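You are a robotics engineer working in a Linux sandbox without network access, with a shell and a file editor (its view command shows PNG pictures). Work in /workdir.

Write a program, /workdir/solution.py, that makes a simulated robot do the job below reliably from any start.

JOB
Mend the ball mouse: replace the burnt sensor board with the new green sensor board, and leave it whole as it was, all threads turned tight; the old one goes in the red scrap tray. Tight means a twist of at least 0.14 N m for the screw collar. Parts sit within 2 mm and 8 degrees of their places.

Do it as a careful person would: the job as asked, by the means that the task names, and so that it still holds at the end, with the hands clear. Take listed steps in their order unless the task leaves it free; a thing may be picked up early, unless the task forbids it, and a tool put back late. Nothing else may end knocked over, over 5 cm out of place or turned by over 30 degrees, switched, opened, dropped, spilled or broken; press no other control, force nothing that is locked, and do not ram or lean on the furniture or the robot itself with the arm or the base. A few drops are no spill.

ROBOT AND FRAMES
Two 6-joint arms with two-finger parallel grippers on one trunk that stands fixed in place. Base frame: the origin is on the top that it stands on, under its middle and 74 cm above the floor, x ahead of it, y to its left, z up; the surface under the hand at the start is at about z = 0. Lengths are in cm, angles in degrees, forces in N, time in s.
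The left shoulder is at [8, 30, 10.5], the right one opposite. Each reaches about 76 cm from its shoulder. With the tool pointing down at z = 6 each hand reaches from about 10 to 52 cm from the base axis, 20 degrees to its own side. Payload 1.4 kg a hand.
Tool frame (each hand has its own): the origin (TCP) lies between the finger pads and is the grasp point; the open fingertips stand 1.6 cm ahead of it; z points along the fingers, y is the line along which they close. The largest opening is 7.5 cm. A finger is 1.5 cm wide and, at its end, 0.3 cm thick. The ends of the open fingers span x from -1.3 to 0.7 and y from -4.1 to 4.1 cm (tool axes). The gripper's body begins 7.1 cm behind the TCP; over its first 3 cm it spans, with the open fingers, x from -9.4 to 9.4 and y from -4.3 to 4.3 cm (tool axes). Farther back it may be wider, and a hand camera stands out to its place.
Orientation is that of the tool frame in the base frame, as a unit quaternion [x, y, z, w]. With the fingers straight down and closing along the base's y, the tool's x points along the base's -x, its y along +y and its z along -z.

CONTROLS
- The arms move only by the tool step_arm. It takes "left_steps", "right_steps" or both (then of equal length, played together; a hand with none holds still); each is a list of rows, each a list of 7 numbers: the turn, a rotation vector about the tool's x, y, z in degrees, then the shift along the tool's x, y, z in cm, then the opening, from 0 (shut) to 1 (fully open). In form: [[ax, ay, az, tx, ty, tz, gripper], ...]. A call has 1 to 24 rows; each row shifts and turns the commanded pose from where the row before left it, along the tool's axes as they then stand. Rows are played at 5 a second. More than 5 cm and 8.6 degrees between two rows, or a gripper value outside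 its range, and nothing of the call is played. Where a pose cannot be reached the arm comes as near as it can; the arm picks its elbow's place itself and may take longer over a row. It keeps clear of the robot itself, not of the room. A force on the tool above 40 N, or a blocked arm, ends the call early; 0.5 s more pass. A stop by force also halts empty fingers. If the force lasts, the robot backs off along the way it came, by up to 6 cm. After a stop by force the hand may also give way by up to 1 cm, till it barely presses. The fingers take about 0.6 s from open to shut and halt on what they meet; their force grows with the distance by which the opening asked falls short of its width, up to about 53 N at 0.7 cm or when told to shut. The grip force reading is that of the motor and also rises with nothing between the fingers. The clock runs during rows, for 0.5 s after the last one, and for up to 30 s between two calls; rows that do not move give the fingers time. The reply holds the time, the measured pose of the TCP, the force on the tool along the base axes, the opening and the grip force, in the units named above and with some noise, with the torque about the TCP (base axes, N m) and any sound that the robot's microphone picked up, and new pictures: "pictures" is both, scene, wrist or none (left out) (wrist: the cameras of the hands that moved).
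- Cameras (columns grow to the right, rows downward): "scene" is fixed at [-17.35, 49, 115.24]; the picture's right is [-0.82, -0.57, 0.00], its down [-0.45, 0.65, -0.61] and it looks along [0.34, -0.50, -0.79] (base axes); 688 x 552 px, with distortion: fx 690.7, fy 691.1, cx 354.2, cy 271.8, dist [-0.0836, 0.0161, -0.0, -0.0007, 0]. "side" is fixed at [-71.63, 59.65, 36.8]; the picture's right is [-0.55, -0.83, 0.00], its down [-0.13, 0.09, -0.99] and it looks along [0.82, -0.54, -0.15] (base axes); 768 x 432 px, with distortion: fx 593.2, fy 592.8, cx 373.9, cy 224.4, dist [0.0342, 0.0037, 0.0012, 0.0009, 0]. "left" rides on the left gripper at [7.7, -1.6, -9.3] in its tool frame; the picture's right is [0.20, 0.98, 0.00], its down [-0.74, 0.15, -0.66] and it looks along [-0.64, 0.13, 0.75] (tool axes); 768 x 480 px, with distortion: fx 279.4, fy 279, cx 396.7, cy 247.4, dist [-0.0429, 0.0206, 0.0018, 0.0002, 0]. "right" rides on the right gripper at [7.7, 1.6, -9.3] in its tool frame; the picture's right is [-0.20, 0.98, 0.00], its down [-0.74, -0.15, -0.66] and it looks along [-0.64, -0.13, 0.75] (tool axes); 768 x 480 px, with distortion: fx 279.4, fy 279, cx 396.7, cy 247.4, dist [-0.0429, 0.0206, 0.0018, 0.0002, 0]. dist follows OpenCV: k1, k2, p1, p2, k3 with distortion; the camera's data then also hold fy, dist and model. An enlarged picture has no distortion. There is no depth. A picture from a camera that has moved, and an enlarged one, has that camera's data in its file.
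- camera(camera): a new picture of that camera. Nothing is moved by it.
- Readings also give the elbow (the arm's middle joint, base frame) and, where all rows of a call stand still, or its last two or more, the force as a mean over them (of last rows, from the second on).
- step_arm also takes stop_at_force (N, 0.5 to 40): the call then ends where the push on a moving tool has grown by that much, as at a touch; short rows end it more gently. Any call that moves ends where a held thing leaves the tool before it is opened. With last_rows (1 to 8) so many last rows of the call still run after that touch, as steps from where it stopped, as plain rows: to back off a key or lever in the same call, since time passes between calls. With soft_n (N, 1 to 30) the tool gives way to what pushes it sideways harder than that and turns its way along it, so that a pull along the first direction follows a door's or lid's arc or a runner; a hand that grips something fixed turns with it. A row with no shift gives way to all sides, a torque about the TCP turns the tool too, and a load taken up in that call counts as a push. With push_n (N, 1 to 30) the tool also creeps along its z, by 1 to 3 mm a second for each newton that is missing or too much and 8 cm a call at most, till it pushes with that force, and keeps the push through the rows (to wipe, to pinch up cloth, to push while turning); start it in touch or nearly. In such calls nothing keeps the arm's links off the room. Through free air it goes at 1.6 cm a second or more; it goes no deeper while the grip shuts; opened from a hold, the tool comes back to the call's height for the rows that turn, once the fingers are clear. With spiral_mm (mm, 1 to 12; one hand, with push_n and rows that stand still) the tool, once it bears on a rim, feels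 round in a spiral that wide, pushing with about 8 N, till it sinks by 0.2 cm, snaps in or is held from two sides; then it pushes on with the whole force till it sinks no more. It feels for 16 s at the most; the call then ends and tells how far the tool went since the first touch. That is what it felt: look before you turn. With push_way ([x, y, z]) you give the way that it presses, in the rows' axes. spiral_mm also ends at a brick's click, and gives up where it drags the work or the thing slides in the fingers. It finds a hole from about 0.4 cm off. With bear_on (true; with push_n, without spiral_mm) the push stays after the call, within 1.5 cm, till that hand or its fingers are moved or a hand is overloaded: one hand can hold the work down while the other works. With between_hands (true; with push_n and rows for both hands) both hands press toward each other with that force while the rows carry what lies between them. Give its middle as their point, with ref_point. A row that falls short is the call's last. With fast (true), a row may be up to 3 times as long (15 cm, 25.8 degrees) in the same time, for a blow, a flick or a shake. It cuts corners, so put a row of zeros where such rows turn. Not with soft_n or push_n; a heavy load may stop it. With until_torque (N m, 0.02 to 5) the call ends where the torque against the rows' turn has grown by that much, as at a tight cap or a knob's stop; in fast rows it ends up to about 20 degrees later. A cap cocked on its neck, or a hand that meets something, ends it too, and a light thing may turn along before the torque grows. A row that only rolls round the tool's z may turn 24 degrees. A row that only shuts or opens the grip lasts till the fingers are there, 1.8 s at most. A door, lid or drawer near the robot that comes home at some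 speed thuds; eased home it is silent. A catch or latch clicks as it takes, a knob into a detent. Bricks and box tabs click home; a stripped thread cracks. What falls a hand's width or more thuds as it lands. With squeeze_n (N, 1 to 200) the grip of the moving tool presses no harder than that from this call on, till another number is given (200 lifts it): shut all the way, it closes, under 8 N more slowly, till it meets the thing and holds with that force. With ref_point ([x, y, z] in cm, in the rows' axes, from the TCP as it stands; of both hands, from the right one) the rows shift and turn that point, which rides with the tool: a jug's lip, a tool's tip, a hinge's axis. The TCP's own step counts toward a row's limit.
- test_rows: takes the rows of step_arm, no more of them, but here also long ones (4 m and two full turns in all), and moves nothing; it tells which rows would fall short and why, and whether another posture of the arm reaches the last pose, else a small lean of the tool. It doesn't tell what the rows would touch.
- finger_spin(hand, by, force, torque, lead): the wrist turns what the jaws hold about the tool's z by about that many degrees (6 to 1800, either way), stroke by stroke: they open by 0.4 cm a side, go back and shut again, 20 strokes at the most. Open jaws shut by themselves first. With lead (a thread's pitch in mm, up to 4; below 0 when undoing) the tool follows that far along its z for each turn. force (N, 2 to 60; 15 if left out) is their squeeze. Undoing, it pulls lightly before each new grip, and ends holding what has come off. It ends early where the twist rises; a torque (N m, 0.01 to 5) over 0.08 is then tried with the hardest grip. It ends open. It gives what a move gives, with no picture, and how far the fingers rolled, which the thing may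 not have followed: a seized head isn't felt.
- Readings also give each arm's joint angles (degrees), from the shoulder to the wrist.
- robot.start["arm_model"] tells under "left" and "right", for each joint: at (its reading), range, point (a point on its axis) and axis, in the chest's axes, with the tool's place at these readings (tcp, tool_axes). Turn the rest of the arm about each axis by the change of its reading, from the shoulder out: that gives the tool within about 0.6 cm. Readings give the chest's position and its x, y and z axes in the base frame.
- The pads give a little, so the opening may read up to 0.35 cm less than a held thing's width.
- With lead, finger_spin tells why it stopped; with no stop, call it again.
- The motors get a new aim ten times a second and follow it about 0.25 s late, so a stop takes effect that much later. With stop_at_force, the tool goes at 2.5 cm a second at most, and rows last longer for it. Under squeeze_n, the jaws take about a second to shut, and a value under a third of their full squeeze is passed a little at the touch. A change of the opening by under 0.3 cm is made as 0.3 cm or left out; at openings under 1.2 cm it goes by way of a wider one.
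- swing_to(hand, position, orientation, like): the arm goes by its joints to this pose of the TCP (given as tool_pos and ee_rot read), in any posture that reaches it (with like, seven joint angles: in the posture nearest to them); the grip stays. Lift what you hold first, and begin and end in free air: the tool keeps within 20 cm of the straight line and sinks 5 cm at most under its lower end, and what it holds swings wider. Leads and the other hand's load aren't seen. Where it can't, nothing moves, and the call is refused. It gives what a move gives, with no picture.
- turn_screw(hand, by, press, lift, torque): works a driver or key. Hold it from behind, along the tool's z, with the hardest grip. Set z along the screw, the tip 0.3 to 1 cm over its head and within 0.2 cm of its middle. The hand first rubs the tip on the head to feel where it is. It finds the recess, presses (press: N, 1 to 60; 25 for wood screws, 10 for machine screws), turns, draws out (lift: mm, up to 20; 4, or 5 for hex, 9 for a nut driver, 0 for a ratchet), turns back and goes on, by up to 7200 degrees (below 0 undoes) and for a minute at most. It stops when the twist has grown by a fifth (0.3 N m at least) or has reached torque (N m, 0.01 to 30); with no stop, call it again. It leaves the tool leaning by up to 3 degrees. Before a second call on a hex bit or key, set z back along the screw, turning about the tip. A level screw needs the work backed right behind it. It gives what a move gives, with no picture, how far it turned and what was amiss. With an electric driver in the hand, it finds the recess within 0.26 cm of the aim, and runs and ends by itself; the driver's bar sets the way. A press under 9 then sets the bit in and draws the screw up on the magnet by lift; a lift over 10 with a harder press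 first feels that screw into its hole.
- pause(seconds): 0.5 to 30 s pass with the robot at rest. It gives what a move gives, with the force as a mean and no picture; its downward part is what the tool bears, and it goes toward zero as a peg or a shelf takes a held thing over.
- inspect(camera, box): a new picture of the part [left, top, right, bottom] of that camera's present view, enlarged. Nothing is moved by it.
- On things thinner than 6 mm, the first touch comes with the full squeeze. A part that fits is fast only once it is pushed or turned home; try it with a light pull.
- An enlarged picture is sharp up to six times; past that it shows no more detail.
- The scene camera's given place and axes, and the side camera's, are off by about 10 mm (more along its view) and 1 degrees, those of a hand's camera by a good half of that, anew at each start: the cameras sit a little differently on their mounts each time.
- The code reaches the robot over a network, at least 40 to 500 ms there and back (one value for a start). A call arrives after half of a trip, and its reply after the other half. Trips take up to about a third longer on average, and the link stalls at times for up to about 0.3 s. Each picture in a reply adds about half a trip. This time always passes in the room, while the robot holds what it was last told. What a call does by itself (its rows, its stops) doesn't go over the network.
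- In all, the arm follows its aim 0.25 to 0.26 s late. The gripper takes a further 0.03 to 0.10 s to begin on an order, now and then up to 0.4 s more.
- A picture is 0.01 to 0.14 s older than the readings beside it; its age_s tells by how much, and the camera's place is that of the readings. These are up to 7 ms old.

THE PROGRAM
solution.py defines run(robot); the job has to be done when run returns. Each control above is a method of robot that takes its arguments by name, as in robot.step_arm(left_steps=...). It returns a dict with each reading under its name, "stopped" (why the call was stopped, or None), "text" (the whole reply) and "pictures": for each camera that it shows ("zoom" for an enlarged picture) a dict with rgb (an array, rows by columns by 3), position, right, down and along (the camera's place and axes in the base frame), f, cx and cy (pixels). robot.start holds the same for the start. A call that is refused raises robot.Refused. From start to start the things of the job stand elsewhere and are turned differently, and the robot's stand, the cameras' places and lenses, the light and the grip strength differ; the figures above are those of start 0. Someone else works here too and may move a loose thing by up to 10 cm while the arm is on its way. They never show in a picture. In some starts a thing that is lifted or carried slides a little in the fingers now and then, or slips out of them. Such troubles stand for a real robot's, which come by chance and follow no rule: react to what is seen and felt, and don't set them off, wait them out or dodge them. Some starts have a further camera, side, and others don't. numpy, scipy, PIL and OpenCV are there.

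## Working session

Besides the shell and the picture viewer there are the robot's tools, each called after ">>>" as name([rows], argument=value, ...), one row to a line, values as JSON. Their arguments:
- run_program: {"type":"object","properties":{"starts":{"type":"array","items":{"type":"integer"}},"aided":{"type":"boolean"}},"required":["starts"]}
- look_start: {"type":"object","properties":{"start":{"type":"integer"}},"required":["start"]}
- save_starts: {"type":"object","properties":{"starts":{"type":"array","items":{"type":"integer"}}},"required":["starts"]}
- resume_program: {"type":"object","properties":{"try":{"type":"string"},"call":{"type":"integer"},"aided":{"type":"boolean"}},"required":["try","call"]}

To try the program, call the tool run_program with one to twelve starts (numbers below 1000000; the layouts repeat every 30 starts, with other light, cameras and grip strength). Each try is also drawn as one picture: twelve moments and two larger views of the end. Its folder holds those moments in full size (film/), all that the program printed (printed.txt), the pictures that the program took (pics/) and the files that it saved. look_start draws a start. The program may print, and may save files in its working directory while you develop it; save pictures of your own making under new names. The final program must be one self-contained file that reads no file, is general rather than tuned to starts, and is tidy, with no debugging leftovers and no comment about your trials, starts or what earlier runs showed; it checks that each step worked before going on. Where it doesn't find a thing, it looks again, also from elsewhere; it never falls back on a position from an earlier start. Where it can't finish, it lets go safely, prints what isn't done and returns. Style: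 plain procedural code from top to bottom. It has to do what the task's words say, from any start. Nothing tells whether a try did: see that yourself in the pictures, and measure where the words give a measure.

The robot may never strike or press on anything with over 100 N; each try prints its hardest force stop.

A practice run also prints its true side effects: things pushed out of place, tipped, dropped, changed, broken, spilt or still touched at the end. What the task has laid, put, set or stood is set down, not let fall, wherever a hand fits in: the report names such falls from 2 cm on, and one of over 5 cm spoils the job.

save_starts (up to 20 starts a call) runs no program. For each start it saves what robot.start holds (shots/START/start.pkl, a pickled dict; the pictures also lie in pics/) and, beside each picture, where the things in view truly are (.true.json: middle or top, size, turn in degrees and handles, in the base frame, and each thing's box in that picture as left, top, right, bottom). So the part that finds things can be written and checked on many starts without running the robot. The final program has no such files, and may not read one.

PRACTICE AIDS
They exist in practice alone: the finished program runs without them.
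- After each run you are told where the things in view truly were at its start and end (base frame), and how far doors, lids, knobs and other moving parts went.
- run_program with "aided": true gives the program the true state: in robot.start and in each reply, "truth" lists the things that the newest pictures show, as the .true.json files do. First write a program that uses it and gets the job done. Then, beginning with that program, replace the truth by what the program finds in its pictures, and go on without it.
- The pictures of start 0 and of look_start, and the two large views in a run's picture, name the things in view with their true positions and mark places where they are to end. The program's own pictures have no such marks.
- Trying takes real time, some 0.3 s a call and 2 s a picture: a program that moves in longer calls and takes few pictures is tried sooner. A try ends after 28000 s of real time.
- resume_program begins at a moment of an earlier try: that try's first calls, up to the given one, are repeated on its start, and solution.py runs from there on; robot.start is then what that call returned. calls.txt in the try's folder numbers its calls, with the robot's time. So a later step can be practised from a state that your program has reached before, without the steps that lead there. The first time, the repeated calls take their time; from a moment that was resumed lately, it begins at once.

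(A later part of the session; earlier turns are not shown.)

```bash
cd /workdir; python3 -c "
import json,pickle
for i in range(30):
    d={}
    for c in ['scene','left','right','side']:
        try:
            t=json.load(open(f'shots/{i}/pics/000_{c}.true.json'))
        except Exception as e: continue
        if i==0 and c=='scene': print(type(t))
        for x in (t if isinstance(t,list) else t['things']): d[x['name']]=x
    s=pickle.load(open(f'shots/{i}/start.pkl','rb'))
    print(i,list(s['pictures']), s['left_tool_pos'], s['right_tool_pos'], s['chest position'])
    for k,x in d.items(): print('    ',{a:b for a,b in x.items() if a!='box'})
" | head -150
```

```text
<class 'dict'>
0 ['scene', 'right', 'left', 'side'] [39.81, 29.67, 10.85] [39.91, -29.76, 12.76] [-0.01, -0.0, 10.5]
     {'name': 'green sensor board', 'centre': [27.1, 2.6, 1.6], 'size': [3.3, 3.3, 0.9], 'yaw': -79.0, 'tilt': 0, 'foot_top_z': [1.2, 2.1]}
     {'name': 'red ball', 'centre': [30.8, -9.0, 6.7], 'size': [3.4, 3.4, 3.4], 'yaw': -90.0, 'tilt': 0, 'foot_top_z': [5.0, 8.4]}
     {'name': 'screw collar', 'centre': [30.8, -9.0, 4.6], 'size': [5.9, 5.9, 5.9], 'yaw': -90.0, 'tilt': 0, 'foot_top_z': [1.6, 7.5]}
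     {'name': 'red scrap tray', 'top': [32.6, -35.5, 0.4], 'size': [10.4, 8.4], 'yaw': -61.0}
     {'name': 'scrap tray', 'centre': [32.6, -35.5, 1.4], 'size': [11.0, 9.0, 2.8], 'yaw': -61.0, 'tilt': 0, 'foot_top_z': [0.0, 2.8]}
     {'name': 'volume knob', 'centre': [33.8, 44.5, 0.8], 'size': [2.0, 2.0, 1.6], 'yaw': -90.0, 'tilt': 0, 'foot_top_z': [0.0, 1.6]}
     {'name': 'thumb nut', 'centre': [40.8, 48.5, 0.6], 'size': [1.8, 1.8, 1.2], 'yaw': -90.0, 'tilt': 0, 'foot_top_z': [0.0, 1.2]}
     {'name': 'ball ring', 'centre': [28.8, 10.0, 0.3], 'size': [4.0, 4.0, 0.6], 'yaw': -90.0, 'tilt': 0, 'foot_top_z': [0.0, 0.6]}
     {'name': 'mouse base', 'centre': [30.8, -9.0, 1.9], 'size': [12.0, 10.0, 3.8], 'yaw': -90.0, 'tilt': 0, 'foot_top_z': [0.0, 3.8]}
     {'name': 'leaflet', 'centre': [58.9, -6.1, 13.3], 'size': [42.0, 19.3, 26.5], 'yaw': -79.0, 'tilt': 0, 'foot_top_z': [0.0, 26.5]}
     {'name': 'sensor rest', 'centre': [27.1, 2.6, 0.6], 'size': [5.0, 5.0, 1.2], 'yaw': -79.0, 'tilt': 0, 'foot_top_z': [0.0, 1.2]}
     {'name': 'switch plate', 'centre': [40.3, 68.5, 1.4], 'size': [17.4, 4.4, 0.5], 'yaw': -90.0, 'tilt': 0, 'foot_top_z': [1.2, 1.7]}
     {'name': 'plate rest', 'centre': [40.3, 68.5, 0.6], 'size': [13.6, 5.6, 1.2], 'yaw': -90.0, 'tilt': 0, 'foot_top_z': [0.0, 1.2]}
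1 ['scene', 'right', 'left', 'side'] [39.68, 29.71, 11.32] [39.8, -29.74, 11.96] [-0.02, 0.02, 10.5]
     {'name': 'green sensor board', 'centre': [32.6, 15.3, 1.6], 'size': [3.3, 3.3, 0.9], 'yaw': -68.0, 'tilt': 0, 'foot_top_z': [1.2, 2.1]}
     {'name': 'red ball', 'centre': [25.8, -4.0, 6.7], 'size': [3.4, 3.4, 3.4], 'yaw': -90.0, 'tilt': 0, 'foot_top_z': [5.0, 8.4]}
     {'name': 'screw collar', 'centre': [25.8, -4.0, 4.6], 'size': [5.9, 5.9, 5.9], 'yaw': -90.0, 'tilt': 0, 'foot_top_z': [1.6, 7.5]}
     {'name': 'red scrap tray', 'top': [23.2, -20.2, 0.4], 'size': [10.4, 8.4], 'yaw': -112.0}
     {'name': 'sensor rest', 'centre': [32.6, 15.3, 0.6], 'size': [5.0, 5.0, 1.2], 'yaw': -68.0, 'tilt': 0, 'foot_top_z': [0.0, 1.2]}
     {'name': 'scrap tray', 'centre': [23.2, -20.2, 1.4], 'size': [11.0, 9.0, 2.8], 'yaw': -112.0, 'tilt': 0, 'foot_top_z': [0.0, 2.8]}
     {'name': 'ball ring', 'centre': [23.8, 15.0, 0.3], 'size': [4.0, 4.0, 0.6], 'yaw': -90.0, 'tilt': 0, 'foot_top_z': [0.0, 0.6]}
     {'name': 'volume knob', 'centre': [28.8, 49.5, 0.8], 'size': [2.0, 2.0, 1.6], 'yaw': -90.0, 'tilt': 0, 'foot_top_z': [0.0, 1.6]}
     {'name': 'thumb nut', 'centre': [35.8, 53.5, 0.6], 'size': [1.8, 1.8, 1.2], 'yaw': -90.0, 'tilt': 0, 'foot_top_z': [0.0, 1.2]}
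     {'name': 'mouse base', 'centre': [25.8, -4.0, 1.9], 'size': [12.0, 10.0, 3.8], 'yaw': -90.0, 'tilt': 0, 'foot_top_z': [0.0, 3.8]}
     {'name': 'leaflet', 'centre': [54.6, -1.4, 13.3], 'size': [42.0, 19.3, 26.5], 'yaw': -80.0, 'tilt': 0, 'foot_top_z': [0.0, 26.5]}
2 ['scene', 'right', 'left', 'side'] [39.84, 29.65, 11.58] [39.61, -29.72, 12.33] [-0.0, -0.0, 10.48]
     {'name': 'green sensor board', 'centre': [33.2, 23.8, 1.6], 'size': [3.3, 3.3, 0.9], 'yaw': -102.0, 'tilt': 0, 'foot_top_z': [1.2, 2.1]}
     {'name': 'red ball', 'centre': [25.8, 6.0, 6.7], 'size': [3.4, 3.4, 3.4], 'yaw': -90.0, 'tilt': 0, 'foot_top_z': [5.0, 8.4]}
     {'name': 'screw collar', 'centre': [25.8, 6.0, 4.6], 'size': [5.9, 5.9, 5.9], 'yaw': -90.0, 'tilt': 0, 'foot_top_z': [1.6, 7.5]}
     {'name': 'sensor rest', 'centre': [33.2, 23.8, 0.6], 'size': [5.0, 5.0, 1.2], 'yaw': -102.0, 'tilt': 0, 'foot_top_z': [0.0, 1.2]}
     {'name': 'scrap tray', 'centre': [26.4, -19.9, 1.4], 'size': [11.0, 9.0, 2.8], 'yaw': -118.0, 'tilt': 0, 'foot_top_z': [0.0, 2.8]}
     {'name': 'ball ring', 'centre': [23.8, 25.0, 0.3], 'size': [4.0, 4.0, 0.6], 'yaw': -90.0, 'tilt': 0, 'foot_top_z': [0.0, 0.6]}
     {'name': 'leaflet', 'centre': [54.9, 12.6, 13.3], 'size': [42.0, 19.3, 26.5], 'yaw': -90.0, 'tilt': 0, 'foot_top_z': [0.0, 26.5]}
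     {'name': 'mouse base', 'centre': [25.8, 6.0, 1.9], 'size': [12.0, 10.0, 3.8], 'yaw': -90.0, 'tilt': 0, 'foot_top_z': [0.0, 3.8]}
     {'name': 'thumb nut', 'centre': [35.8, 63.5, 0.6], 'size': [1.8, 1.8, 1.2], 'yaw': -90.0, 'tilt': 0, 'foot_top_z': [0.0, 1.2]}
3 ['scene', 'right', 'left', 'side'] [39.64, 29.68, 10.56] [39.8, -29.66, 12.23] [-0.01, 0.0, 10.51]
     {'name': 'green sensor board', 'centre': [37.2, 30.7, 1.6], 'size': [3.3, 3.3, 0.9], 'yaw': -101.0, 'tilt': 0, 'foot_top_z': [1.2, 2.1]}
     {'name': 'red ball', 'centre': [30.8, 6.0, 6.7], 'size': [3.4, 3.4, 3.4], 'yaw': -90.0, 'tilt': 0, 'foot_top_z': [5.0, 8.4]}
     {'name': 'screw collar', 'centre': [30.8, 6.0, 4.6], 'size': [5.9, 5.9, 5.9], 'yaw': -90.0, 'tilt': 0, 'foot_top_z': [1.6, 7.5]}
     {'name': 'red scrap tray', 'top': [31.9, -10.5, 0.4], 'size': [10.4, 8.4], 'yaw': -58.0}
     {'name': 'sensor rest', 'centre': [37.2, 30.7, 0.6], 'size': [5.0, 5.0, 1.2], 'yaw': -101.0, 'tilt': 0, 'foot_top_z': [0.0, 1.2]}
     {'name': 'ball ring', 'centre': [28.8, 25.0, 0.3], 'size': [4.0, 4.0, 0.6], 'yaw': -90.0, 'tilt': 0, 'foot_top_z': [0.0, 0.6]}
     {'name': 'scrap tray', 'centre': [31.9, -10.5, 1.4], 'size': [11.0, 9.0, 2.8], 'yaw': -58.0, 'tilt': 0, 'foot_top_z': [0.0, 2.8]}
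     {'name': 'mouse base', 'centre': [30.8, 6.0, 1.9], 'size': [12.0, 10.0, 3.8], 'yaw': -90.0, 'tilt': 0, 'foot_top_z': [0.0, 3.8]}
     {'name': 'leaflet', 'centre': [58.0, 4.2, 13.3], 'size': [42.0, 19.3, 26.5], 'yaw': -86.0, 'tilt': 0, 'foot_top_z': [0.0, 26.5]}
     {'name': 'volume knob', 'centre': [33.8, 59.5, 0.8], 'size': [2.0, 2.0, 1.6], 'yaw': -90.0, 'tilt': 0, 'foot_top_z': [0.0, 1.6]}
     {'name': 'thumb nut', 'centre': [40.8, 63.5, 0.6], 'size': [1.8, 1.8, 1.2], 'yaw': -90.0, 'tilt': 0, 'foot_top_z': [0.0, 1.2]}
     {'name': 'black ball seat', 'centre': [26.3, -64.0, 1.1], 'size': [4.4, 4.4, 2.2], 'yaw': -94.0, 'tilt': 0, 'foot_top_z': [0.0, 2.2]}
     {'name': 'screw vial', 'centre': [16.8, -64.0, 2.0], 'size': [1.9, 1.9, 4.0], 'yaw': -84.0, 'tilt': 0, 'foot_top_z': [0.0, 4.0]}
4 ['scene', 'right', 'left', 'side'] [39.48, 29.67, 11.44] [39.77, -29.69, 12.07] [0.0, 0.0, 10.5]
     {'name': 'green sensor board', 'centre': [46.2, 22.0, 1.6], 'size': [3.3, 3.3, 0.9], 'yaw': -64.0, 'tilt': 0, 'foot_top_z': [1.2, 2.1]}
     {'name': 'red ball', 'centre': [30.8, 1.0, 6.7], 'size': [3.4, 3.4, 3.4], 'yaw': -90.0, 'tilt': 0, 'foot_top_z': [5.0, 8.4]}
     {'name': 'screw collar', 'centre': [30.8, 1.0, 4.6], 'size': [5.9, 5.9, 5.9], 'yaw': -90.0, 'tilt': 0, 'foot_top_z': [1.6, 7.5]}
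     {'name': 'red scrap tray', 'top': [35.1, -19.1, 0.4], 'size': [10.4, 8.4], 'yaw': -89.0}
     {'name': 'sensor rest', 'centre': [46.2, 22.0, 0.6], 'size': [5.0, 5.0, 1.2], 'yaw': -64.0, 'tilt': 0, 'foot_top_z': [0.0, 1.2]}
     {'name': 'scrap tray', 'centre': [35.1, -19.1, 1.4], 'size': [11.0, 9.0, 2.8], 'yaw': -89.0, 'tilt': 0, 'foot_top_z': [0.0, 2.8]}
     {'name': 'ball ring', 'centre': [28.8, 20.0, 0.3], 'size': [4.0, 4.0, 0.6], 'yaw': -90.0, 'tilt': 0, 'foot_top_z': [0.0, 0.6]}
     {'name': 'volume knob', 'centre': [33.8, 54.5, 0.8], 'size': [2.0, 2.0, 1.6], 'yaw': -90.0, 'tilt': 0, 'foot_top_z': [0.0, 1.6]}
     {'name': 'leaflet', 'centre': [59.0, -5.5, 13.3], 'size': [42.0, 19.3, 26.5], 'yaw': -101.0, 'tilt': 0, 'foot_top_z': [0.0, 26.5]}
     {'name': 'thumb nut', 'centre': [40.8, 58.5, 0.6], 'size': [1.8, 1.8, 1.2], 'yaw': -90.0, 'tilt': 0, 'foot_top_z': [0.0, 1.2]}
     {'name': 'mouse base', 'centre': [30.8, 1.0, 1.9], 'size': [12.0, 10.0, 3.8], 'yaw': -90.0, 'tilt': 0, 'foot_top_z': [0.0, 3.8]}
     {'name': 'black ball seat', 'centre': [26.3, -69.0, 1.1], 'size': [4.4, 4.4, 2.2], 'yaw': -94.0, 'tilt': 0, 'foot_top_z': [0.0, 2.2]}
5 ['scene', 'right', 'left', 'side'] [39.72, 29.72, 11.35] [39.79, -29.68, 12.05] [-0.01, 0.0, 10.49]
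     {'name': 'green sensor board', 'centre': [36.7, 11.1, 1.6], 'size': [3.3, 3.3, 0.9], 'yaw': -98.0, 'tilt': 0, 'foot_top_z': [1.2, 2.1]}
     {'name': 'red ball', 'centre': [30.8, -4.0, 6.7], 'size': [3.4, 3.4, 3.4], 'yaw': -90.0, 'tilt': 0, 'foot_top_z': [5.0, 8.4]}
     {'name': 'screw collar', 'centre': [30.8, -4.0, 4.6], 'size': [5.9, 5.9, 5.9], 'yaw': -90.0, 'tilt': 0, 'foot_top_z': [1.6, 7.5]}
     {'name': 'red scrap tray', 'top': [39.2, -23.2, 0.4], 'size': [10.4, 8.4], 'yaw': -64.0}
     {'name': 'scrap tray', 'centre': [39.2, -23.2, 1.4], 'size': [11.0, 9.0, 2.8], 'yaw': -64.0, 'tilt': 0, 'foot_top_z': [0.0, 2.8]}
     {'name': 'ball ring', 'centre': [28.8, 15.0, 0.3], 'size': [4.0, 4.0, 0.6], 'yaw': -90.0, 'tilt': 0, 'foot_top_z': [0.0, 0.6]}
     {'name': 'sensor rest', 'centre': [36.7, 11.1, 0.6], 'size': [5.0, 5.0, 1.2], 'yaw': -98.0, 'tilt': 0, 'foot_top_z': [0.0, 1.2]}
     {'name': 'volume knob', 'centre': [33.8, 49.5, 0.8], 'size': [2.0, 2.0, 1.6], 'yaw': -90.0, 'tilt': 0, 'foot_top_z': [0.0, 1.6]}
     {'name': 'thumb nut', 'centre': [40.8, 53.5, 0.6], 'size': [1.8, 1.8, 1.2], 'yaw': -90.0, 'tilt': 0, 'foot_top_z': [0.0, 1.2]}
     {'name': 'mouse base', 'centre': [30.8, -4.0, 1.9], 'size': [12.0, 10.0, 3.8], 'yaw': -90.0, 'tilt': 0, 'foot_top_z': [0.0, 3.8]}
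     {'name': 'leaflet', 'centre': [58.2, -0.5, 13.3], 'size': [42.0, 19.3, 26.5], 'yaw': -88.0, 'tilt': 0, 'foot_top_z': [0.0, 26.5]}
     {'name': 'switch plate', 'centre': [40.3, 73.5, 1.4], 'size': [17.4, 4.4, 0.5], 'yaw': -90.0, 'tilt': 0, 'foot_top_z': [1.2, 1.7]}
6 ['scene', 'right', 'left', 'side'] [39.65, 29.72, 11.4] [39.78, -29.74, 12.13] [-0.02, -0.01, 10.5]
     {'name': 'green sensor board', 'centre': [38.6, 23.3, 1.6], 'size': [3.3, 3.3, 0.9], 'yaw': -96.0, 'tilt': 0, 'foot_top_z': [1.2, 2.1]}
     {'name': 'red ball', 'centre': [25.8, 6.0, 6.7], 'size': [3.4, 3.4, 3.4], 'yaw': -90.0, 'tilt': 0, 'foot_top_z': [5.0, 8.4]}
     {'name': 'screw collar', 'centre': [25.8, 6.0, 4.6], 'size': [5.9, 5.9, 5.9], 'yaw': -90.0, 'tilt': 0, 'foot_top_z': [1.6, 7.5]}
     {'name': 'red scrap tray', 'top': [29.9, -16.3, 0.4], 'size': [10.4, 8.4], 'yaw': -58.0}
     {'name': 'sensor rest', 'centre': [38.6, 23.3, 0.6], 'size': [5.0, 5.0, 1.2], 'yaw': -96.0, 'tilt': 0, 'foot_top_z': [0.0, 1.2]}
     {'name': 'ball ring', 'centre': [23.8, 25.0, 0.3], 'size': [4.0, 4.0, 0.6], 'yaw': -90.0, 'tilt': 0, 'foot_top_z': [0.0, 0.6]}
     {'name': 'scrap tray', 'centre': [29.9, -16.3, 1.4], 'size': [11.0, 9.0, 2.8], 'yaw': -58.0, 'tilt': 0, 'foot_top_z': [0.0, 2.8]}
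     {'name': 'leaflet', 'centre': [56.3, 7.1, 13.3], 'size': [42.0, 19.3, 26.5], 'yaw': -96.0, 'tilt': 0, 'foot_top_z': [0.0, 26.5]}
     {'name': 'mouse base', 'centre': [25.8, 6.0, 1.9], 'size': [12.0, 10.0, 3.8], 'yaw': -90.0, 'tilt': 0, 'foot_top_z': [0.0, 3.8]}
     {'name': 'black ball seat', 'centre': [21.3, -64.0, 1.1], 'size': [4.4, 4.4, 2.2], 'yaw': -94.0, 'tilt': 0, 'foot_top_z': [0.0, 2.2]}
7 ['scene', 'right', 'left', 'side'] [39.57, 29.7, 11.58] [39.73, -29.73, 12.16] [-0.0, 0.01, 10.5]
     {'name': 'green sensor board', 'centre': [35.4, 22.7, 1.6], 'size': [3.3, 3.3, 0.9], 'yaw': -114.0, 'tilt': 0, 'foot_top_z': [1.2, 2.1]}
     {'name': 'red ball', 'centre': [30.8, 11.0, 6.7], 'size': [3.4, 3.4, 3.4], 'yaw': -90.0, 'tilt': 0, 'foot_top_z': [5.0, 8.4]}
     {'name': 'screw collar', 'centre': [30.8, 11.0, 4.6], 'size': [5.9, 5.9, 5.9], 'yaw': -90.0, 'tilt': 0, 'foot_top_z': [1.6, 7.5]}
     {'name': 'red scrap tray', 'top': [27.5, -13.2, 0.4], 'size': [10.4, 8.4], 'yaw': -113.0}
     {'name': 'sensor rest', 'centre': [35.4, 22.7, 0.6], 'size': [5.0, 5.0, 1.2], 'yaw': -114.0, 'tilt': 0, 'foot_top_z': [0.0, 1.2]}
     {'name': 'ball ring', 'centre': [28.8, 30.0, 0.3], 'size': [4.0, 4.0, 0.6], 'yaw': -90.0, 'tilt': 0, 'foot_top_z': [0.0, 0.6]}
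     {'name': 'mouse base', 'centre': [30.8, 11.0, 1.9], 'size': [12.0, 10.0, 3.8], 'yaw': -90.0, 'tilt': 0, 'foot_top_z': [0.0, 3.8]}
     {'name': 'scrap tray', 'centre': [27.5, -13.2, 1.4], 'size': [11.0, 9.0, 2.8], 'yaw': -113.0, 'tilt': 0, 'foot_top_z': [0.0, 2.8]}
     {'name': 'leaflet', 'centre': [56.6, 4.1, 13.3], 'size': [42.0, 19.3, 26.5], 'yaw': -85.0, 'tilt': 0, 'foot_top_z': [0.0, 26.5]}
     {'name': 'black ball seat', 'centre': [26.3, -59.0, 1.1], 'size': [4.4, 4.4, 2.2], 'yaw': -94.0, 'tilt': 0, 'foot_top_z': [0.0, 2.2]}
     {'name': 'volume knob', 'centre': [33.8, 64.5, 0.8], 'size': [2.0, 2.0, 1.6], 'yaw': -90.0, 'tilt': 0, 'foot_top_z': [0.0, 1.6]}
     {'name': 'screw vial', 'centre': [16.8, -59.0, 2.0], 'size': [1.9, 1.9, 4.0], 'yaw': -84.0, 'tilt': 0, 'foot_top_z': [0.0, 4.0]}
     {'name': 'thumb nut', 'centre': [40.8, 68.5, 0.6], 'size': [1.8, 1.8, 1.2], 'yaw': -90.0, 'tilt': 0, 'foot_top_z': [0.0, 1.2]}
8 ['scene', 'right', 'left', 'side'] [39.75, 29.69, 11.27] [39.82, -29.72, 11.92] [0.01, 0.01, 10.51]
     {'name': 'green sensor board', 'centre': [39.8, 17.3, 1.6], 'size': [3.3, 3.3, 0.9], 'yaw': -75.0, 'tilt': 0, 'foot_top_z': [1.2, 2.1]}
     {'name': 'red ball', 'centre': [30.8, 1.0, 6.7], 'size': [3.4, 3.4, 3.4], 'yaw': -90.0, 'tilt': 0, 'foot_top_z': [5.0, 8.4]}
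     {'name': 'screw collar', 'centre': [30.8, 1.0, 4.6], 'size': [5.9, 5.9, 5.9], 'yaw': -90.0, 'tilt': 0, 'foot_top_z': [1.6, 7.5]}
     {'name': 'red scrap tray', 'top': [40.1, -18.9, 0.4], 'size': [10.4, 8.4], 'yaw': -59.0}
     {'name': 'scrap tray', 'centre': [40.1, -18.9, 1.4], 'size': [11.0, 9.0, 2.8], 'yaw': -59.0, 'tilt': 0, 'foot_top_z': [0.0, 2.8]}
     {'name': 'sensor rest', 'centre': [39.8, 17.3, 0.6], 'size': [5.0, 5.0, 1.2], 'yaw': -75.0, 'tilt': 0, 'foot_top_z': [0.0, 1.2]}
     {'name': 'ball ring', 'centre': [28.8, 20.0, 0.3], 'size': [4.0, 4.0, 0.6], 'yaw': -90.0, 'tilt': 0, 'foot_top_z': [0.0, 0.6]}
     {'name': 'leaflet', 'centre': [56.4, 11.1, 13.3], 'size': [42.0, 19.3, 26.5], 'yaw': -88.0, 'tilt': 0, 'foot_top_z': [0.0, 26.5]}
     {'name': 'volume knob', 'centre': [33.8, 54.5, 0.8], 'size': [2.0, 2.0, 1.6], 'yaw': -90.0, 'tilt': 0, 'foot_top_z': [0.0, 1.6]}
     {'name': 'thumb nut', 'centre': [40.8, 58.5, 0.6], 'size': [1.8, 1.8, 1.2], 'yaw': -90.0, 'tilt': 0, 'foot_top_z': [0.0, 1.2]}
     {'name': 'mouse base', 'centre': [30.8, 1.0, 1.9], 'size': [12.0, 10.0, 3.8], 'yaw': -90.0, 'tilt': 0, 'foot_top_z': [0.0, 3.8]}
     {'name': 'black ball seat', 'centre': [26.3, -69.0, 1.1], 'size': [4.4, 4.4, 2.2], 'yaw': -94.0, 'tilt': 0, 'foot_top_z': [0.0, 2.2]}
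9 ['scene', 'right', 'left', 'side'] [39.75, 29.7, 11.38] [39.73, -29.7, 12.07] [0.02, 0.01, 10.5]
     {'name': 'green sensor board', 'centre': [37.9, 19.2, 1.6], 'size': [3.3, 3.3, 0.9], 'yaw': -103.0, 'tilt': 0, 'foot_top_z': [1.2, 2.1]}
     {'name': 'red ball', 'centre': [30.8, -4.0, 6.7], 'size': [3.4, 3.4, 3.4], 'yaw': -90.0, 'tilt': 0, 'foot_top_z': [5.0, 8.4]}
     {'name': 'screw collar', 'centre': [30.8, -4.0, 4.6], 'size': [5.9, 5.9, 5.9], 'yaw': -90.0, 'tilt': 0, 'foot_top_z': [1.6, 7.5]}
     {'name': 'sensor rest', 'centre': [37.9, 19.2, 0.6], 'size': [5.0, 5.0, 1.2], 'yaw': -103.0, 'tilt': 0, 'foot_top_z': [0.0, 1.2]}
     {'name': 'scrap tray', 'centre': [26.7, -24.6, 1.4], 'size': [11.0, 9.0, 2.8], 'yaw': -51.0, 'tilt': 0, 'foot_top_z': [0.0, 2.8]}
     {'name': 'ball ring', 'centre': [28.8, 15.0, 0.3], 'size': [4.0, 4.0, 0.6], 'yaw': -90.0, 'tilt': 0, 'foot_top_z': [0.0, 0.6]}
     {'name': 'volume knob', 'centre': [33.8, 49.5, 0.8], 'size': [2.0, 2.0, 1.6], 'yaw': -90.0, 'tilt': 0, 'foot_top_z': [0.0, 1.6]}
     {'name': 'thumb nut', 'centre': [40.8, 53.5, 0.6], 'size': [1.8, 1.8, 1.2], 'yaw': -90.0, 'tilt': 0, 'foot_top_z': [0.0, 1.2]}
     {'name': 'mouse base', 'centre': [30.8, -4.0, 1.9], 'size': [12.0, 10.0, 3.8], 'yaw': -90.0, 'tilt': 0, 'foot_top_z': [0.0, 3.8]}
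     {'name': 'leaflet', 'centre': [58.5, -3.2, 13.3], 'size': [42.0, 19.3, 26.5], 'yaw': -85.0, 'tilt': 0, 'foot_top_z': [0.0, 26.5]}
10 ['scene', 'right', 'left', 'side'] [39.71, 29.68, 11.34] [39.8, -29.69, 12.02] [0.01, 0.0, 10.51]
     {'name': 'green sensor board', 'centre': [32.0, 28.2, 1.6], 'size': [3.3, 3.3, 0.9], 'yaw': -94.0, 'tilt': 0, 'foot_top_z': [1.2, 2.1]}
     {'name': 'red ball', 'centre': [25.8, 6.0, 6.7], 'size': [3.4, 3.4, 3.4], 'yaw': -90.0, 'tilt': 0, 'foot_top_z': [5.0, 8.4]}
     {'name': 'screw collar', 'centre': [25.8, 6.0, 4.6], 'size': [5.9, 5.9, 5.9], 'yaw': -90.0, 'tilt': 0, 'foot_top_z': [1.6, 7.5]}
     {'name': 'red scrap tray', 'top': [23.7, -11.0, 0.4], 'size': [10.4, 8.4], 'yaw': -78.0}
     {'name': 'sensor rest', 'centre': [32.0, 28.2, 0.6], 'size': [5.0, 5.0, 1.2], 'yaw': -94.0, 'tilt': 0, 'foot_top_z': [0.0, 1.2]}
     {'name': 'ball ring', 'centre': [23.8, 25.0, 0.3], 'size': [4.0, 4.0, 0.6], 'yaw': -90.0, 'tilt': 0, 'foot_top_z': [0.0, 0.6]}
     {'name': 'leaflet', 'centre': [52.3, 12.5, 13.3], 'size': [42.0, 19.3, 26.5], 'yaw': -94.0, 'tilt': 0, 'foot_top_z': [0.0, 26.5]}
     {'name': 'scrap tray', 'centre': [23.7, -11.0, 1.4], 'size': [11.0, 9.0, 2.8], 'yaw': -78.0, 'tilt': 0, 'foot_top_z': [0.0, 2.8]}
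     {'name': 'mouse base', 'centre': [25.8, 6.0, 1.9], 'size': [12.0, 10.0, 3.8], 'yaw': -90.0, 'tilt': 0, 'foot_top_z': [0.0, 3.8]}
     {'name': 'volume knob', 'centre': [28.8, 59.5, 0.8], 'size': [2.0, 2.0, 1.6], 'yaw': -90.0, 'tilt': 0, 'foot_top_z': [0.0, 1.6]}
     {'name': 'thumb nut', 'centre': [35.8, 63.5, 0.6], 'size': [1.8, 1.8, 1.2], 'yaw': -90.0, 'tilt': 0, 'foot_top_z': [0.0, 1.2]}
11 ['scene', 'right', 'left', 'side'] [39.86, 29.7, 11.4] [39.66, -29.7, 12.16] [0.0, -0.01, 10.5]
     {'name': 'green sensor board', 'centre': [38.3, 19.3, 1.6], 'size': [3.3, 3.3, 0.9], 'yaw': -120.0, 'tilt': 0, 'foot_top_z': [1.2, 2.1]}
     {'name': 'red ball', 'centre': [30.8, 1.0, 6.7], 'size': [3.4, 3.4, 3.4], 'yaw': -90.0, 'tilt': 0, 'foot_top_z': [5.0, 8.4]}
     {'name': 'screw collar', 'centre': [30.8, 1.0, 4.6], 'size': [5.9, 5.9, 5.9], 'yaw': -90.0, 'tilt': 0, 'foot_top_z': [1.6, 7.5]}
     {'name': 'red scrap tray', 'top': [30.5, -19.6, 0.4], 'size': [10.4, 8.4], 'yaw': -75.0}
     {'name': 'sensor rest', 'centre': [38.3, 19.3, 0.6], 'size': [5.0, 5.0, 1.2], 'yaw': -120.0, 'tilt': 0, 'foot_top_z': [0.0, 1.2]}
     {'name': 'scrap tray', 'centre': [30.5, -19.6, 1.4], 'size': [11.0, 9.0, 2.8], 'yaw': -75.0, 'tilt': 0, 'foot_top_z': [0.0, 2.8]}
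     {'name': 'ball ring', 'centre': [28.8, 20.0, 0.3], 'size': [4.0, 4.0, 0.6], 'yaw': -90.0, 'tilt': 0, 'foot_top_z': [0.0, 0.6]}
     {'name': 'volume knob', 'centre': [33.8, 54.5, 0.8], 'size': [2.0, 2.0, 1.6], 'yaw': -90.0, 'tilt': 0, 'foot_top_z': [0.0, 1.6]}
     {'name': 'thumb nut', 'centre': [40.8, 58.5, 0.6], 'size': [1.8, 1.8, 1.2], 'yaw': -90.0, 'tilt': 0, 'foot_top_z': [0.0, 1.2]}
     {'name': 'mouse base', 'centre': [30.8, 1.0, 1.9], 'size': [12.0, 10.0, 3.8], 'yaw': -90.0, 'tilt': 0, 'foot_top_z': [0.0, 3.8]}
     {'name': 'leaflet', 'centre': [54.1, 0.3, 13.3], 'size': [42.0, 19.3, 26.5], 'yaw': -88.0, 'tilt': 0, 'foot_top_z': [0.0, 26.5]}Traceback (most recent call last):
  File "<string>", line 13, in <module>
    for k,x in d.items(): print('    ',{a:b for a,b in x.items() if a!='box'})
                          ~~~~~^^^^^^^^^^^^^^^^^^^^^^^^^^^^^^^^^^^^^^^^^^^^^^^
BrokenPipeError: [Errno 32] Broken pipe
```

```bash
cd /workdir; python3 -c "
import json,pickle
for i in range(30):
    d={}
    for c in ['scene','left','right','side']:
        try:
            t=json.load(open(f'shots/{i}/pics/000_{c}.true.json'))
        except Exception as e: continue
        for x in t['things']: d[x['name']]=x
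    s=pickle.load(open(f'shots/{i}/start.pkl','rb'))
    f=lambda n: (d[n]['centre'][:2],d[n]['yaw']) if n in d else None
    print(i,len(s['pictures']),'base',f('mouse base'),'brd',f('green sensor board'),'ring',f('ball ring')[0],'tray',f('scrap tray'),'leaf',f('leaflet'), s['pictures']['scene']['position'])
"
python3 -c "
from PIL import Image
ims=[Image.open(f'/workdir/shots/{i}/pics/000_scene.png') for i in (1,3,7,10)]
W=Image.new('RGB',(688*2,552*2))
for k,im in enumerate(ims): W.paste(im,((k%2)*688,(k//2)*552))
W.save('/workdir/pics/m.png')
"
```

```text
0 4 base ([30.8, -9.0], -90.0) brd ([27.1, 2.6], -79.0) ring [28.8, 10.0] tray ([32.6, -35.5], -61.0) leaf ([58.9, -6.1], -79.0) [-17.35  49.   115.24]
1 4 base ([25.8, -4.0], -90.0) brd ([32.6, 15.3], -68.0) ring [23.8, 15.0] tray ([23.2, -20.2], -112.0) leaf ([54.6, -1.4], -80.0) [-36.19  53.69  99.79]
2 4 base ([25.8, 6.0], -90.0) brd ([33.2, 23.8], -102.0) ring [23.8, 25.0] tray ([26.4, -19.9], -118.0) leaf ([54.9, 12.6], -90.0) [-16.76 -47.74  70.96]
3 4 base ([30.8, 6.0], -90.0) brd ([37.2, 30.7], -101.0) ring [28.8, 25.0] tray ([31.9, -10.5], -58.0) leaf ([58.0, 4.2], -86.0) [-21.18  56.7  105.92]
4 4 base ([30.8, 1.0], -90.0) brd ([46.2, 22.0], -64.0) ring [28.8, 20.0] tray ([35.1, -19.1], -89.0) leaf ([59.0, -5.5], -101.0) [-20.04 -33.48  65.75]
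5 4 base ([30.8, -4.0], -90.0) brd ([36.7, 11.1], -98.0) ring [28.8, 15.0] tray ([39.2, -23.2], -64.0) leaf ([58.2, -0.5], -88.0) [-25.36 -87.69 138.02]
6 4 base ([25.8, 6.0], -90.0) brd ([38.6, 23.3], -96.0) ring [23.8, 25.0] tray ([29.9, -16.3], -58.0) leaf ([56.3, 7.1], -96.0) [-42.54 -57.21  90.97]
7 4 base ([30.8, 11.0], -90.0) brd ([35.4, 22.7], -114.0) ring [28.8, 30.0] tray ([27.5, -13.2], -113.0) leaf ([56.6, 4.1], -85.0) [-97.75 103.16 141.04]
8 4 base ([30.8, 1.0], -90.0) brd ([39.8, 17.3], -75.0) ring [28.8, 20.0] tray ([40.1, -18.9], -59.0) leaf ([56.4, 11.1], -88.0) [-10.47 -42.07  76.21]
9 4 base ([30.8, -4.0], -90.0) brd ([37.9, 19.2], -103.0) ring [28.8, 15.0] tray ([26.7, -24.6], -51.0) leaf ([58.5, -3.2], -85.0) [  2.29 -43.8   81.41]
10 4 base ([25.8, 6.0], -90.0) brd ([32.0, 28.2], -94.0) ring [23.8, 25.0] tray ([23.7, -11.0], -78.0) leaf ([52.3, 12.5], -94.0) [-26.17 -59.23 106.97]
11 4 base ([30.8, 1.0], -90.0) brd ([38.3, 19.3], -120.0) ring [28.8, 20.0] tray ([30.5, -19.6], -75.0) leaf ([54.1, 0.3], -88.0) [-24.19 -58.39 100.63]
12 4 base ([30.8, 1.0], -90.0) brd ([37.9, 19.8], -68.0) ring [28.8, 20.0] tray ([30.1, -17.0], -124.0) leaf ([55.5, 7.6], -89.0) [-16.37 -42.42  67.15]
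13 4 base ([25.8, 6.0], -90.0) brd ([38.2, 16.6], -99.0) ring [23.8, 25.0] tray ([21.0, -13.5], -118.0) leaf ([55.7, 3.7], -93.0) [-59.74 107.18  93.7 ]
14 4 base ([30.8, 1.0], -90.0) brd ([39.6, 18.6], -64.0) ring [28.8, 20.0] tray ([27.5, -24.2], -109.0) leaf ([58.0, 2.2], -85.0) [  0.31 -55.42  69.88]
15 4 base ([30.8, 6.0], -90.0) brd ([35.5, 19.3], -91.0) ring [28.8, 25.0] tray ([26.5, -15.9], -79.0) leaf ([57.1, 7.5], -97.0) [-15.92 -29.92  79.4 ]
16 4 base ([25.8, 6.0], -90.0) brd ([31.8, 31.1], -80.0) ring [23.8, 25.0] tray ([24.4, -19.2], -121.0) leaf ([50.0, 7.7], -93.0) [-21.05 -68.34 101.15]
17 4 base ([30.8, 1.0], -90.0) brd ([38.3, 23.0], -100.0) ring [28.8, 20.0] tray ([28.3, -23.1], -72.0) leaf ([57.6, -4.8], -98.0) [-10.04  68.77 100.84]
18 4 base ([30.8, -9.0], -90.0) brd ([38.4, 4.9], -61.0) ring [28.8, 10.0] tray ([35.1, -37.4], -64.0) leaf ([58.5, -13.6], -101.0) [-50.84 -76.71  77.39]
19 4 base ([25.8, 6.0], -90.0) brd ([32.3, 26.4], -100.0) ring [23.8, 25.0] tray ([27.3, -22.3], -114.0) leaf ([52.1, 11.8], -87.0) [-10.24  53.76  66.88]
20 4 base ([25.8, -4.0], -90.0) brd ([31.8, 12.7], -112.0) ring [23.8, 15.0] tray ([24.2, -21.7], -95.0) leaf ([48.6, -0.6], -90.0) [-21.91  48.56  66.63]
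21 4 base ([30.8, 1.0], -90.0) brd ([35.9, 22.3], -109.0) ring [28.8, 20.0] tray ([38.8, -17.6], -72.0) leaf ([58.1, 7.7], -96.0) [ -2.17 -33.95  82.32]
22 4 base ([25.8, -9.0], -90.0) brd ([33.8, 6.6], -73.0) ring [23.8, 10.0] tray ([29.2, -27.1], -114.0) leaf ([51.6, -5.0], -98.0) [ 1.68 41.18 84.78]
23 4 base ([25.8, 1.0], -90.0) brd ([38.8, 16.3], -51.0) ring [23.8, 20.0] tray ([27.1, -26.9], -91.0) leaf ([55.9, -9.7], -86.0) [ 3.68 -5.58 95.39]
24 4 base ([30.8, 1.0], -90.0) brd ([37.3, 13.0], -115.0) ring [28.8, 20.0] tray ([33.1, -22.9], -89.0) leaf ([56.1, 11.8], -88.0) [-43.98  62.71  82.73]
25 4 base ([30.8, 1.0], -90.0) brd ([36.3, 14.8], -68.0) ring [28.8, 20.0] tray ([33.0, -13.1], -94.0) leaf ([58.5, -2.1], -79.0) [  5.65 -44.09  75.51]
26 4 base ([30.8, 1.0], -90.0) brd ([38.3, 13.7], -118.0) ring [28.8, 20.0] tray ([25.2, -14.9], -70.0) leaf ([57.3, 7.1], -79.0) [  3.54 -42.75  78.71]
27 4 base ([30.8, 11.0], -90.0) brd ([37.2, 22.6], -54.0) ring [28.8, 30.0] tray ([27.6, -13.2], -118.0) leaf ([56.8, 1.2], -91.0) [-36.68 -77.    72.25]
28 4 base ([30.8, 1.0], -90.0) brd ([38.6, 19.3], -110.0) ring [28.8, 20.0] tray ([26.5, -21.5], -114.0) leaf ([58.9, -6.3], -82.0) [-58.1   85.38 115.5 ]Traceback (most recent call last):
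  File "<string>", line 12, in <module>
    print(i,len(s['pictures']),'base',f('mouse base'),'brd',f('green sensor board'),'ring',f('ball ring')[0],'tray',f('scrap tray'),'leaf',f('leaflet'), s['pictures']['scene']['position'])
                                                                                           ~~~~~~~~~~~~~~^^^
TypeError: 'NoneType' object is not subscriptable
```

View /workdir/pics/m.png

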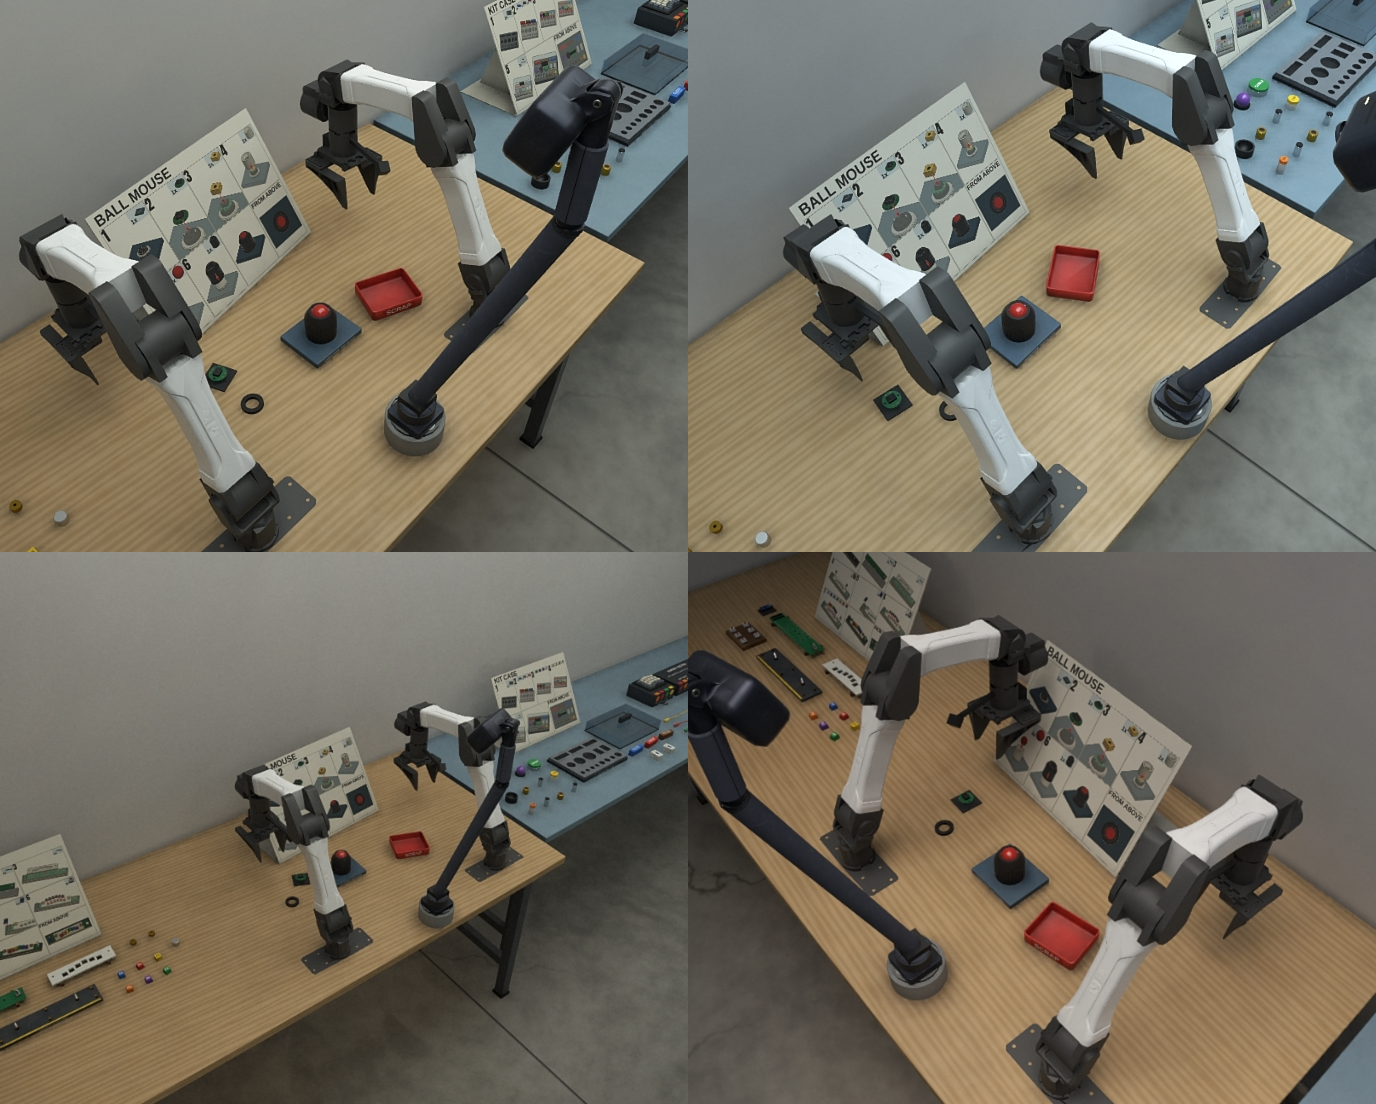

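```bash
cd /workdir; cat > solution.py <<'EOF'
import numpy as np
from PIL import Image
def run(robot):
    print(robot.start.get('truth'))
    print([m for m in dir(robot) if not m.startswith('_')])
    T={t['name']:t for t in (robot.start['truth'] if isinstance(robot.start['truth'],list) else robot.start['truth']['things'])}
    p=robot.start['pictures']['scene']
    def proj(P):
        d=np.array(P)-p['position']
        return np.array([d@p['right'],d@p['down']])/(d@p['along'])*p['f']+[p['cx'],p['cy']]
    c=np.array(T['leaflet']['centre'])+[-5,0,0]
    k=0
    for dy in (14,0,-14):
        for dz in (6,-6):
            u=proj(c+[dz*0.4,dy,dz])
            r=robot.inspect(camera='scene',box=[int(u[0]-60),int(u[1]-55),int(u[0]+60),int(u[1]+55)])
            print(r['text'])
    for n in ('mouse base','green sensor board','ball ring'):
        u=proj(T[n]['centre'])
        r=robot.inspect(camera='scene',box=[int(u[0]-55),int(u[1]-55),int(u[0]+55),int(u[1]+55)])
        print({k:(v if k!='rgb' else v.shape) for k,v in r['pictures']['zoom'].items()})
EOF
```

```text
(no output)
```

>>> run_program(starts=[23], aided=true)

```text
start 23: the program crashed; ended at 0 s after 1 calls; force stops 0; side effects: none; picture: runs/003_start23/film.png
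truly, at the start (base frame, cm): green sensor board middle [38.8, 16.3, 1.6], turned -51.0 degrees; red ball middle [25.8, 1.0, 6.7], turned -90.0 degrees; screw collar middle [25.8, 1.0, 4.6], turned -90.0 degrees; red scrap tray top [27.1, -26.9, 0.4], turned -91.0 degrees; scrap tray middle [27.1, -26.9, 1.4], turned -91.0 degrees; sensor rest middle [38.8, 16.3, 0.6], turned -51.0 degrees; ball ring middle [23.8, 20.0, 0.3], turned -90.0 degrees; leaflet middle [55.9, -9.7, 13.3], turned -86.0 degrees; thumb nut middle [35.8, 58.5, 0.6], turned -90.0 degrees; mouse base middle [25.8, 1.0, 1.9], turned -90.0 degrees
truly, at the end (base frame, cm): green sensor board middle [38.8, 16.3, 1.6], turned -51.0 degrees; red ball middle [25.8, 1.0, 6.7], turned -90.0 degrees; screw collar middle [25.8, 1.0, 4.6], turned -90.0 degrees; red scrap tray top [27.1, -26.9, 0.4], turned -91.0 degrees; scrap tray middle [27.1, -26.9, 1.4], turned -91.0 degrees; sensor rest middle [38.8, 16.3, 0.6], turned -51.0 degrees; ball ring middle [23.8, 20.0, 0.3], turned -90.0 degrees; leaflet middle [55.9, -9.7, 13.3], turned -86.0 degrees; thumb nut middle [35.8, 58.5, 0.6], turned -90.0 degrees; mouse base middle [25.8, 1.0, 1.9], turned -90.0 degrees
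[{'name': 'green sensor board', 'centre': [38.8, 16.3, 1.6], 'size': [3.3, 3.3, 0.9], 'yaw': -51.0, 'tilt': 0, 'foot_top_z': [1.2, 2.1]}, {'name': 'red ball', 'centre': [25.8, 1.0, 6.7], 'size': [3.4, 3.4, 3.4], 'yaw': -90.0, 'tilt': 0, 'foot_top_z': [5.0, 8.4]}, {'name': 'screw collar', 'centre': [25.8, 1.0, 4.6], 'size': [5.9, 5.9, 5.9], 'yaw': -90.0, 'tilt': 0, 'foot_top_z': [1.6, 7.5]}, {'name': 'red scrap tray', 'top': [27.1, -26.9, 0.4], 'size': [10.4, 8.4], 'yaw': -91.0}, {'name': 'scrap tray', 'centre': [27.1, -26.9, 1.4], 'size': [11.0, 9.0, 2.8], 'yaw': -91.0, 'tilt': 0, 'foot_top_z': [0.0, 2.8]}, {'name': 'sensor rest', 'centre': [38.8, 16.3, 0.6], 'size': [5.0, 5.0, 1.2], 'yaw': -51.0, 'tilt': 0, 'foot_top_z': [0.0, 1.2]}, {'name': 'ball ring', 'centre': [23.8, 20.0, 0.3], 'size': [4.0, 4.0, 0.6], 'yaw': -90.0, 'tilt': 0, 'foot_top_z': [0.0, 0.6]}, {'name': 'leaflet', 'centre': [55.9, -9.7, 13.3], 'size': [42.0, 19.3, 26.5], 'yaw': -86.0, 'tilt': 0, 'foot_top_z': [0.0, 26.5]}, {'name': 'thumb nut', 'centre': [35.8, 58.5, 0.6], 'size': [1.8, 1.8, 1.2], 'yaw': -90.0, 'tilt': 0, 'foot_top_z': [0.0, 1.2]}, {'name': 'mouse base', 'centre': [25.8, 1.0, 1.9], 'size': [12.0, 10.0, 3.8], 'yaw': -90.0, 'tilt': 0, 'foot_top_z': [0.0, 3.8]}]
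['Refused', 'start']
Traceback (most recent call last):
  File "solution.py", line 16, in run
    r=robot.inspect(camera='scene',box=[int(u[0]-60),int(u[1]-55),int(u[0]+60),int(u[1]+55)])
Refused: -35 is not a number from 0 to 552
```

```bash
cd /workdir; sed -i 's/r=robot.inspect(camera=.scene.,box=\[int(u\[0\]-60),int(u\[1\]-55),int(u\[0\]+60),int(u\[1\]+55)\])/r=robot.inspect(camera="scene",box=[max(0,int(u[0]-60)),max(0,int(u[1]-55)),int(u[0]+60),int(u[1]+55)])/; /print(robot.start.get/d' solution.py; python3 -c "
from PIL import Image
ims=[Image.open(f'/workdir/shots/{i}/pics/000_scene.png') for i in (4,12,20,23)]
W=Image.new('RGB',(688*2,552*2))
for k,im in enumerate(ims): W.paste(im,((k%2)*688,(k//2)*552))
W.save('/workdir/pics/m.png')
"
```

```text
(no output)
```

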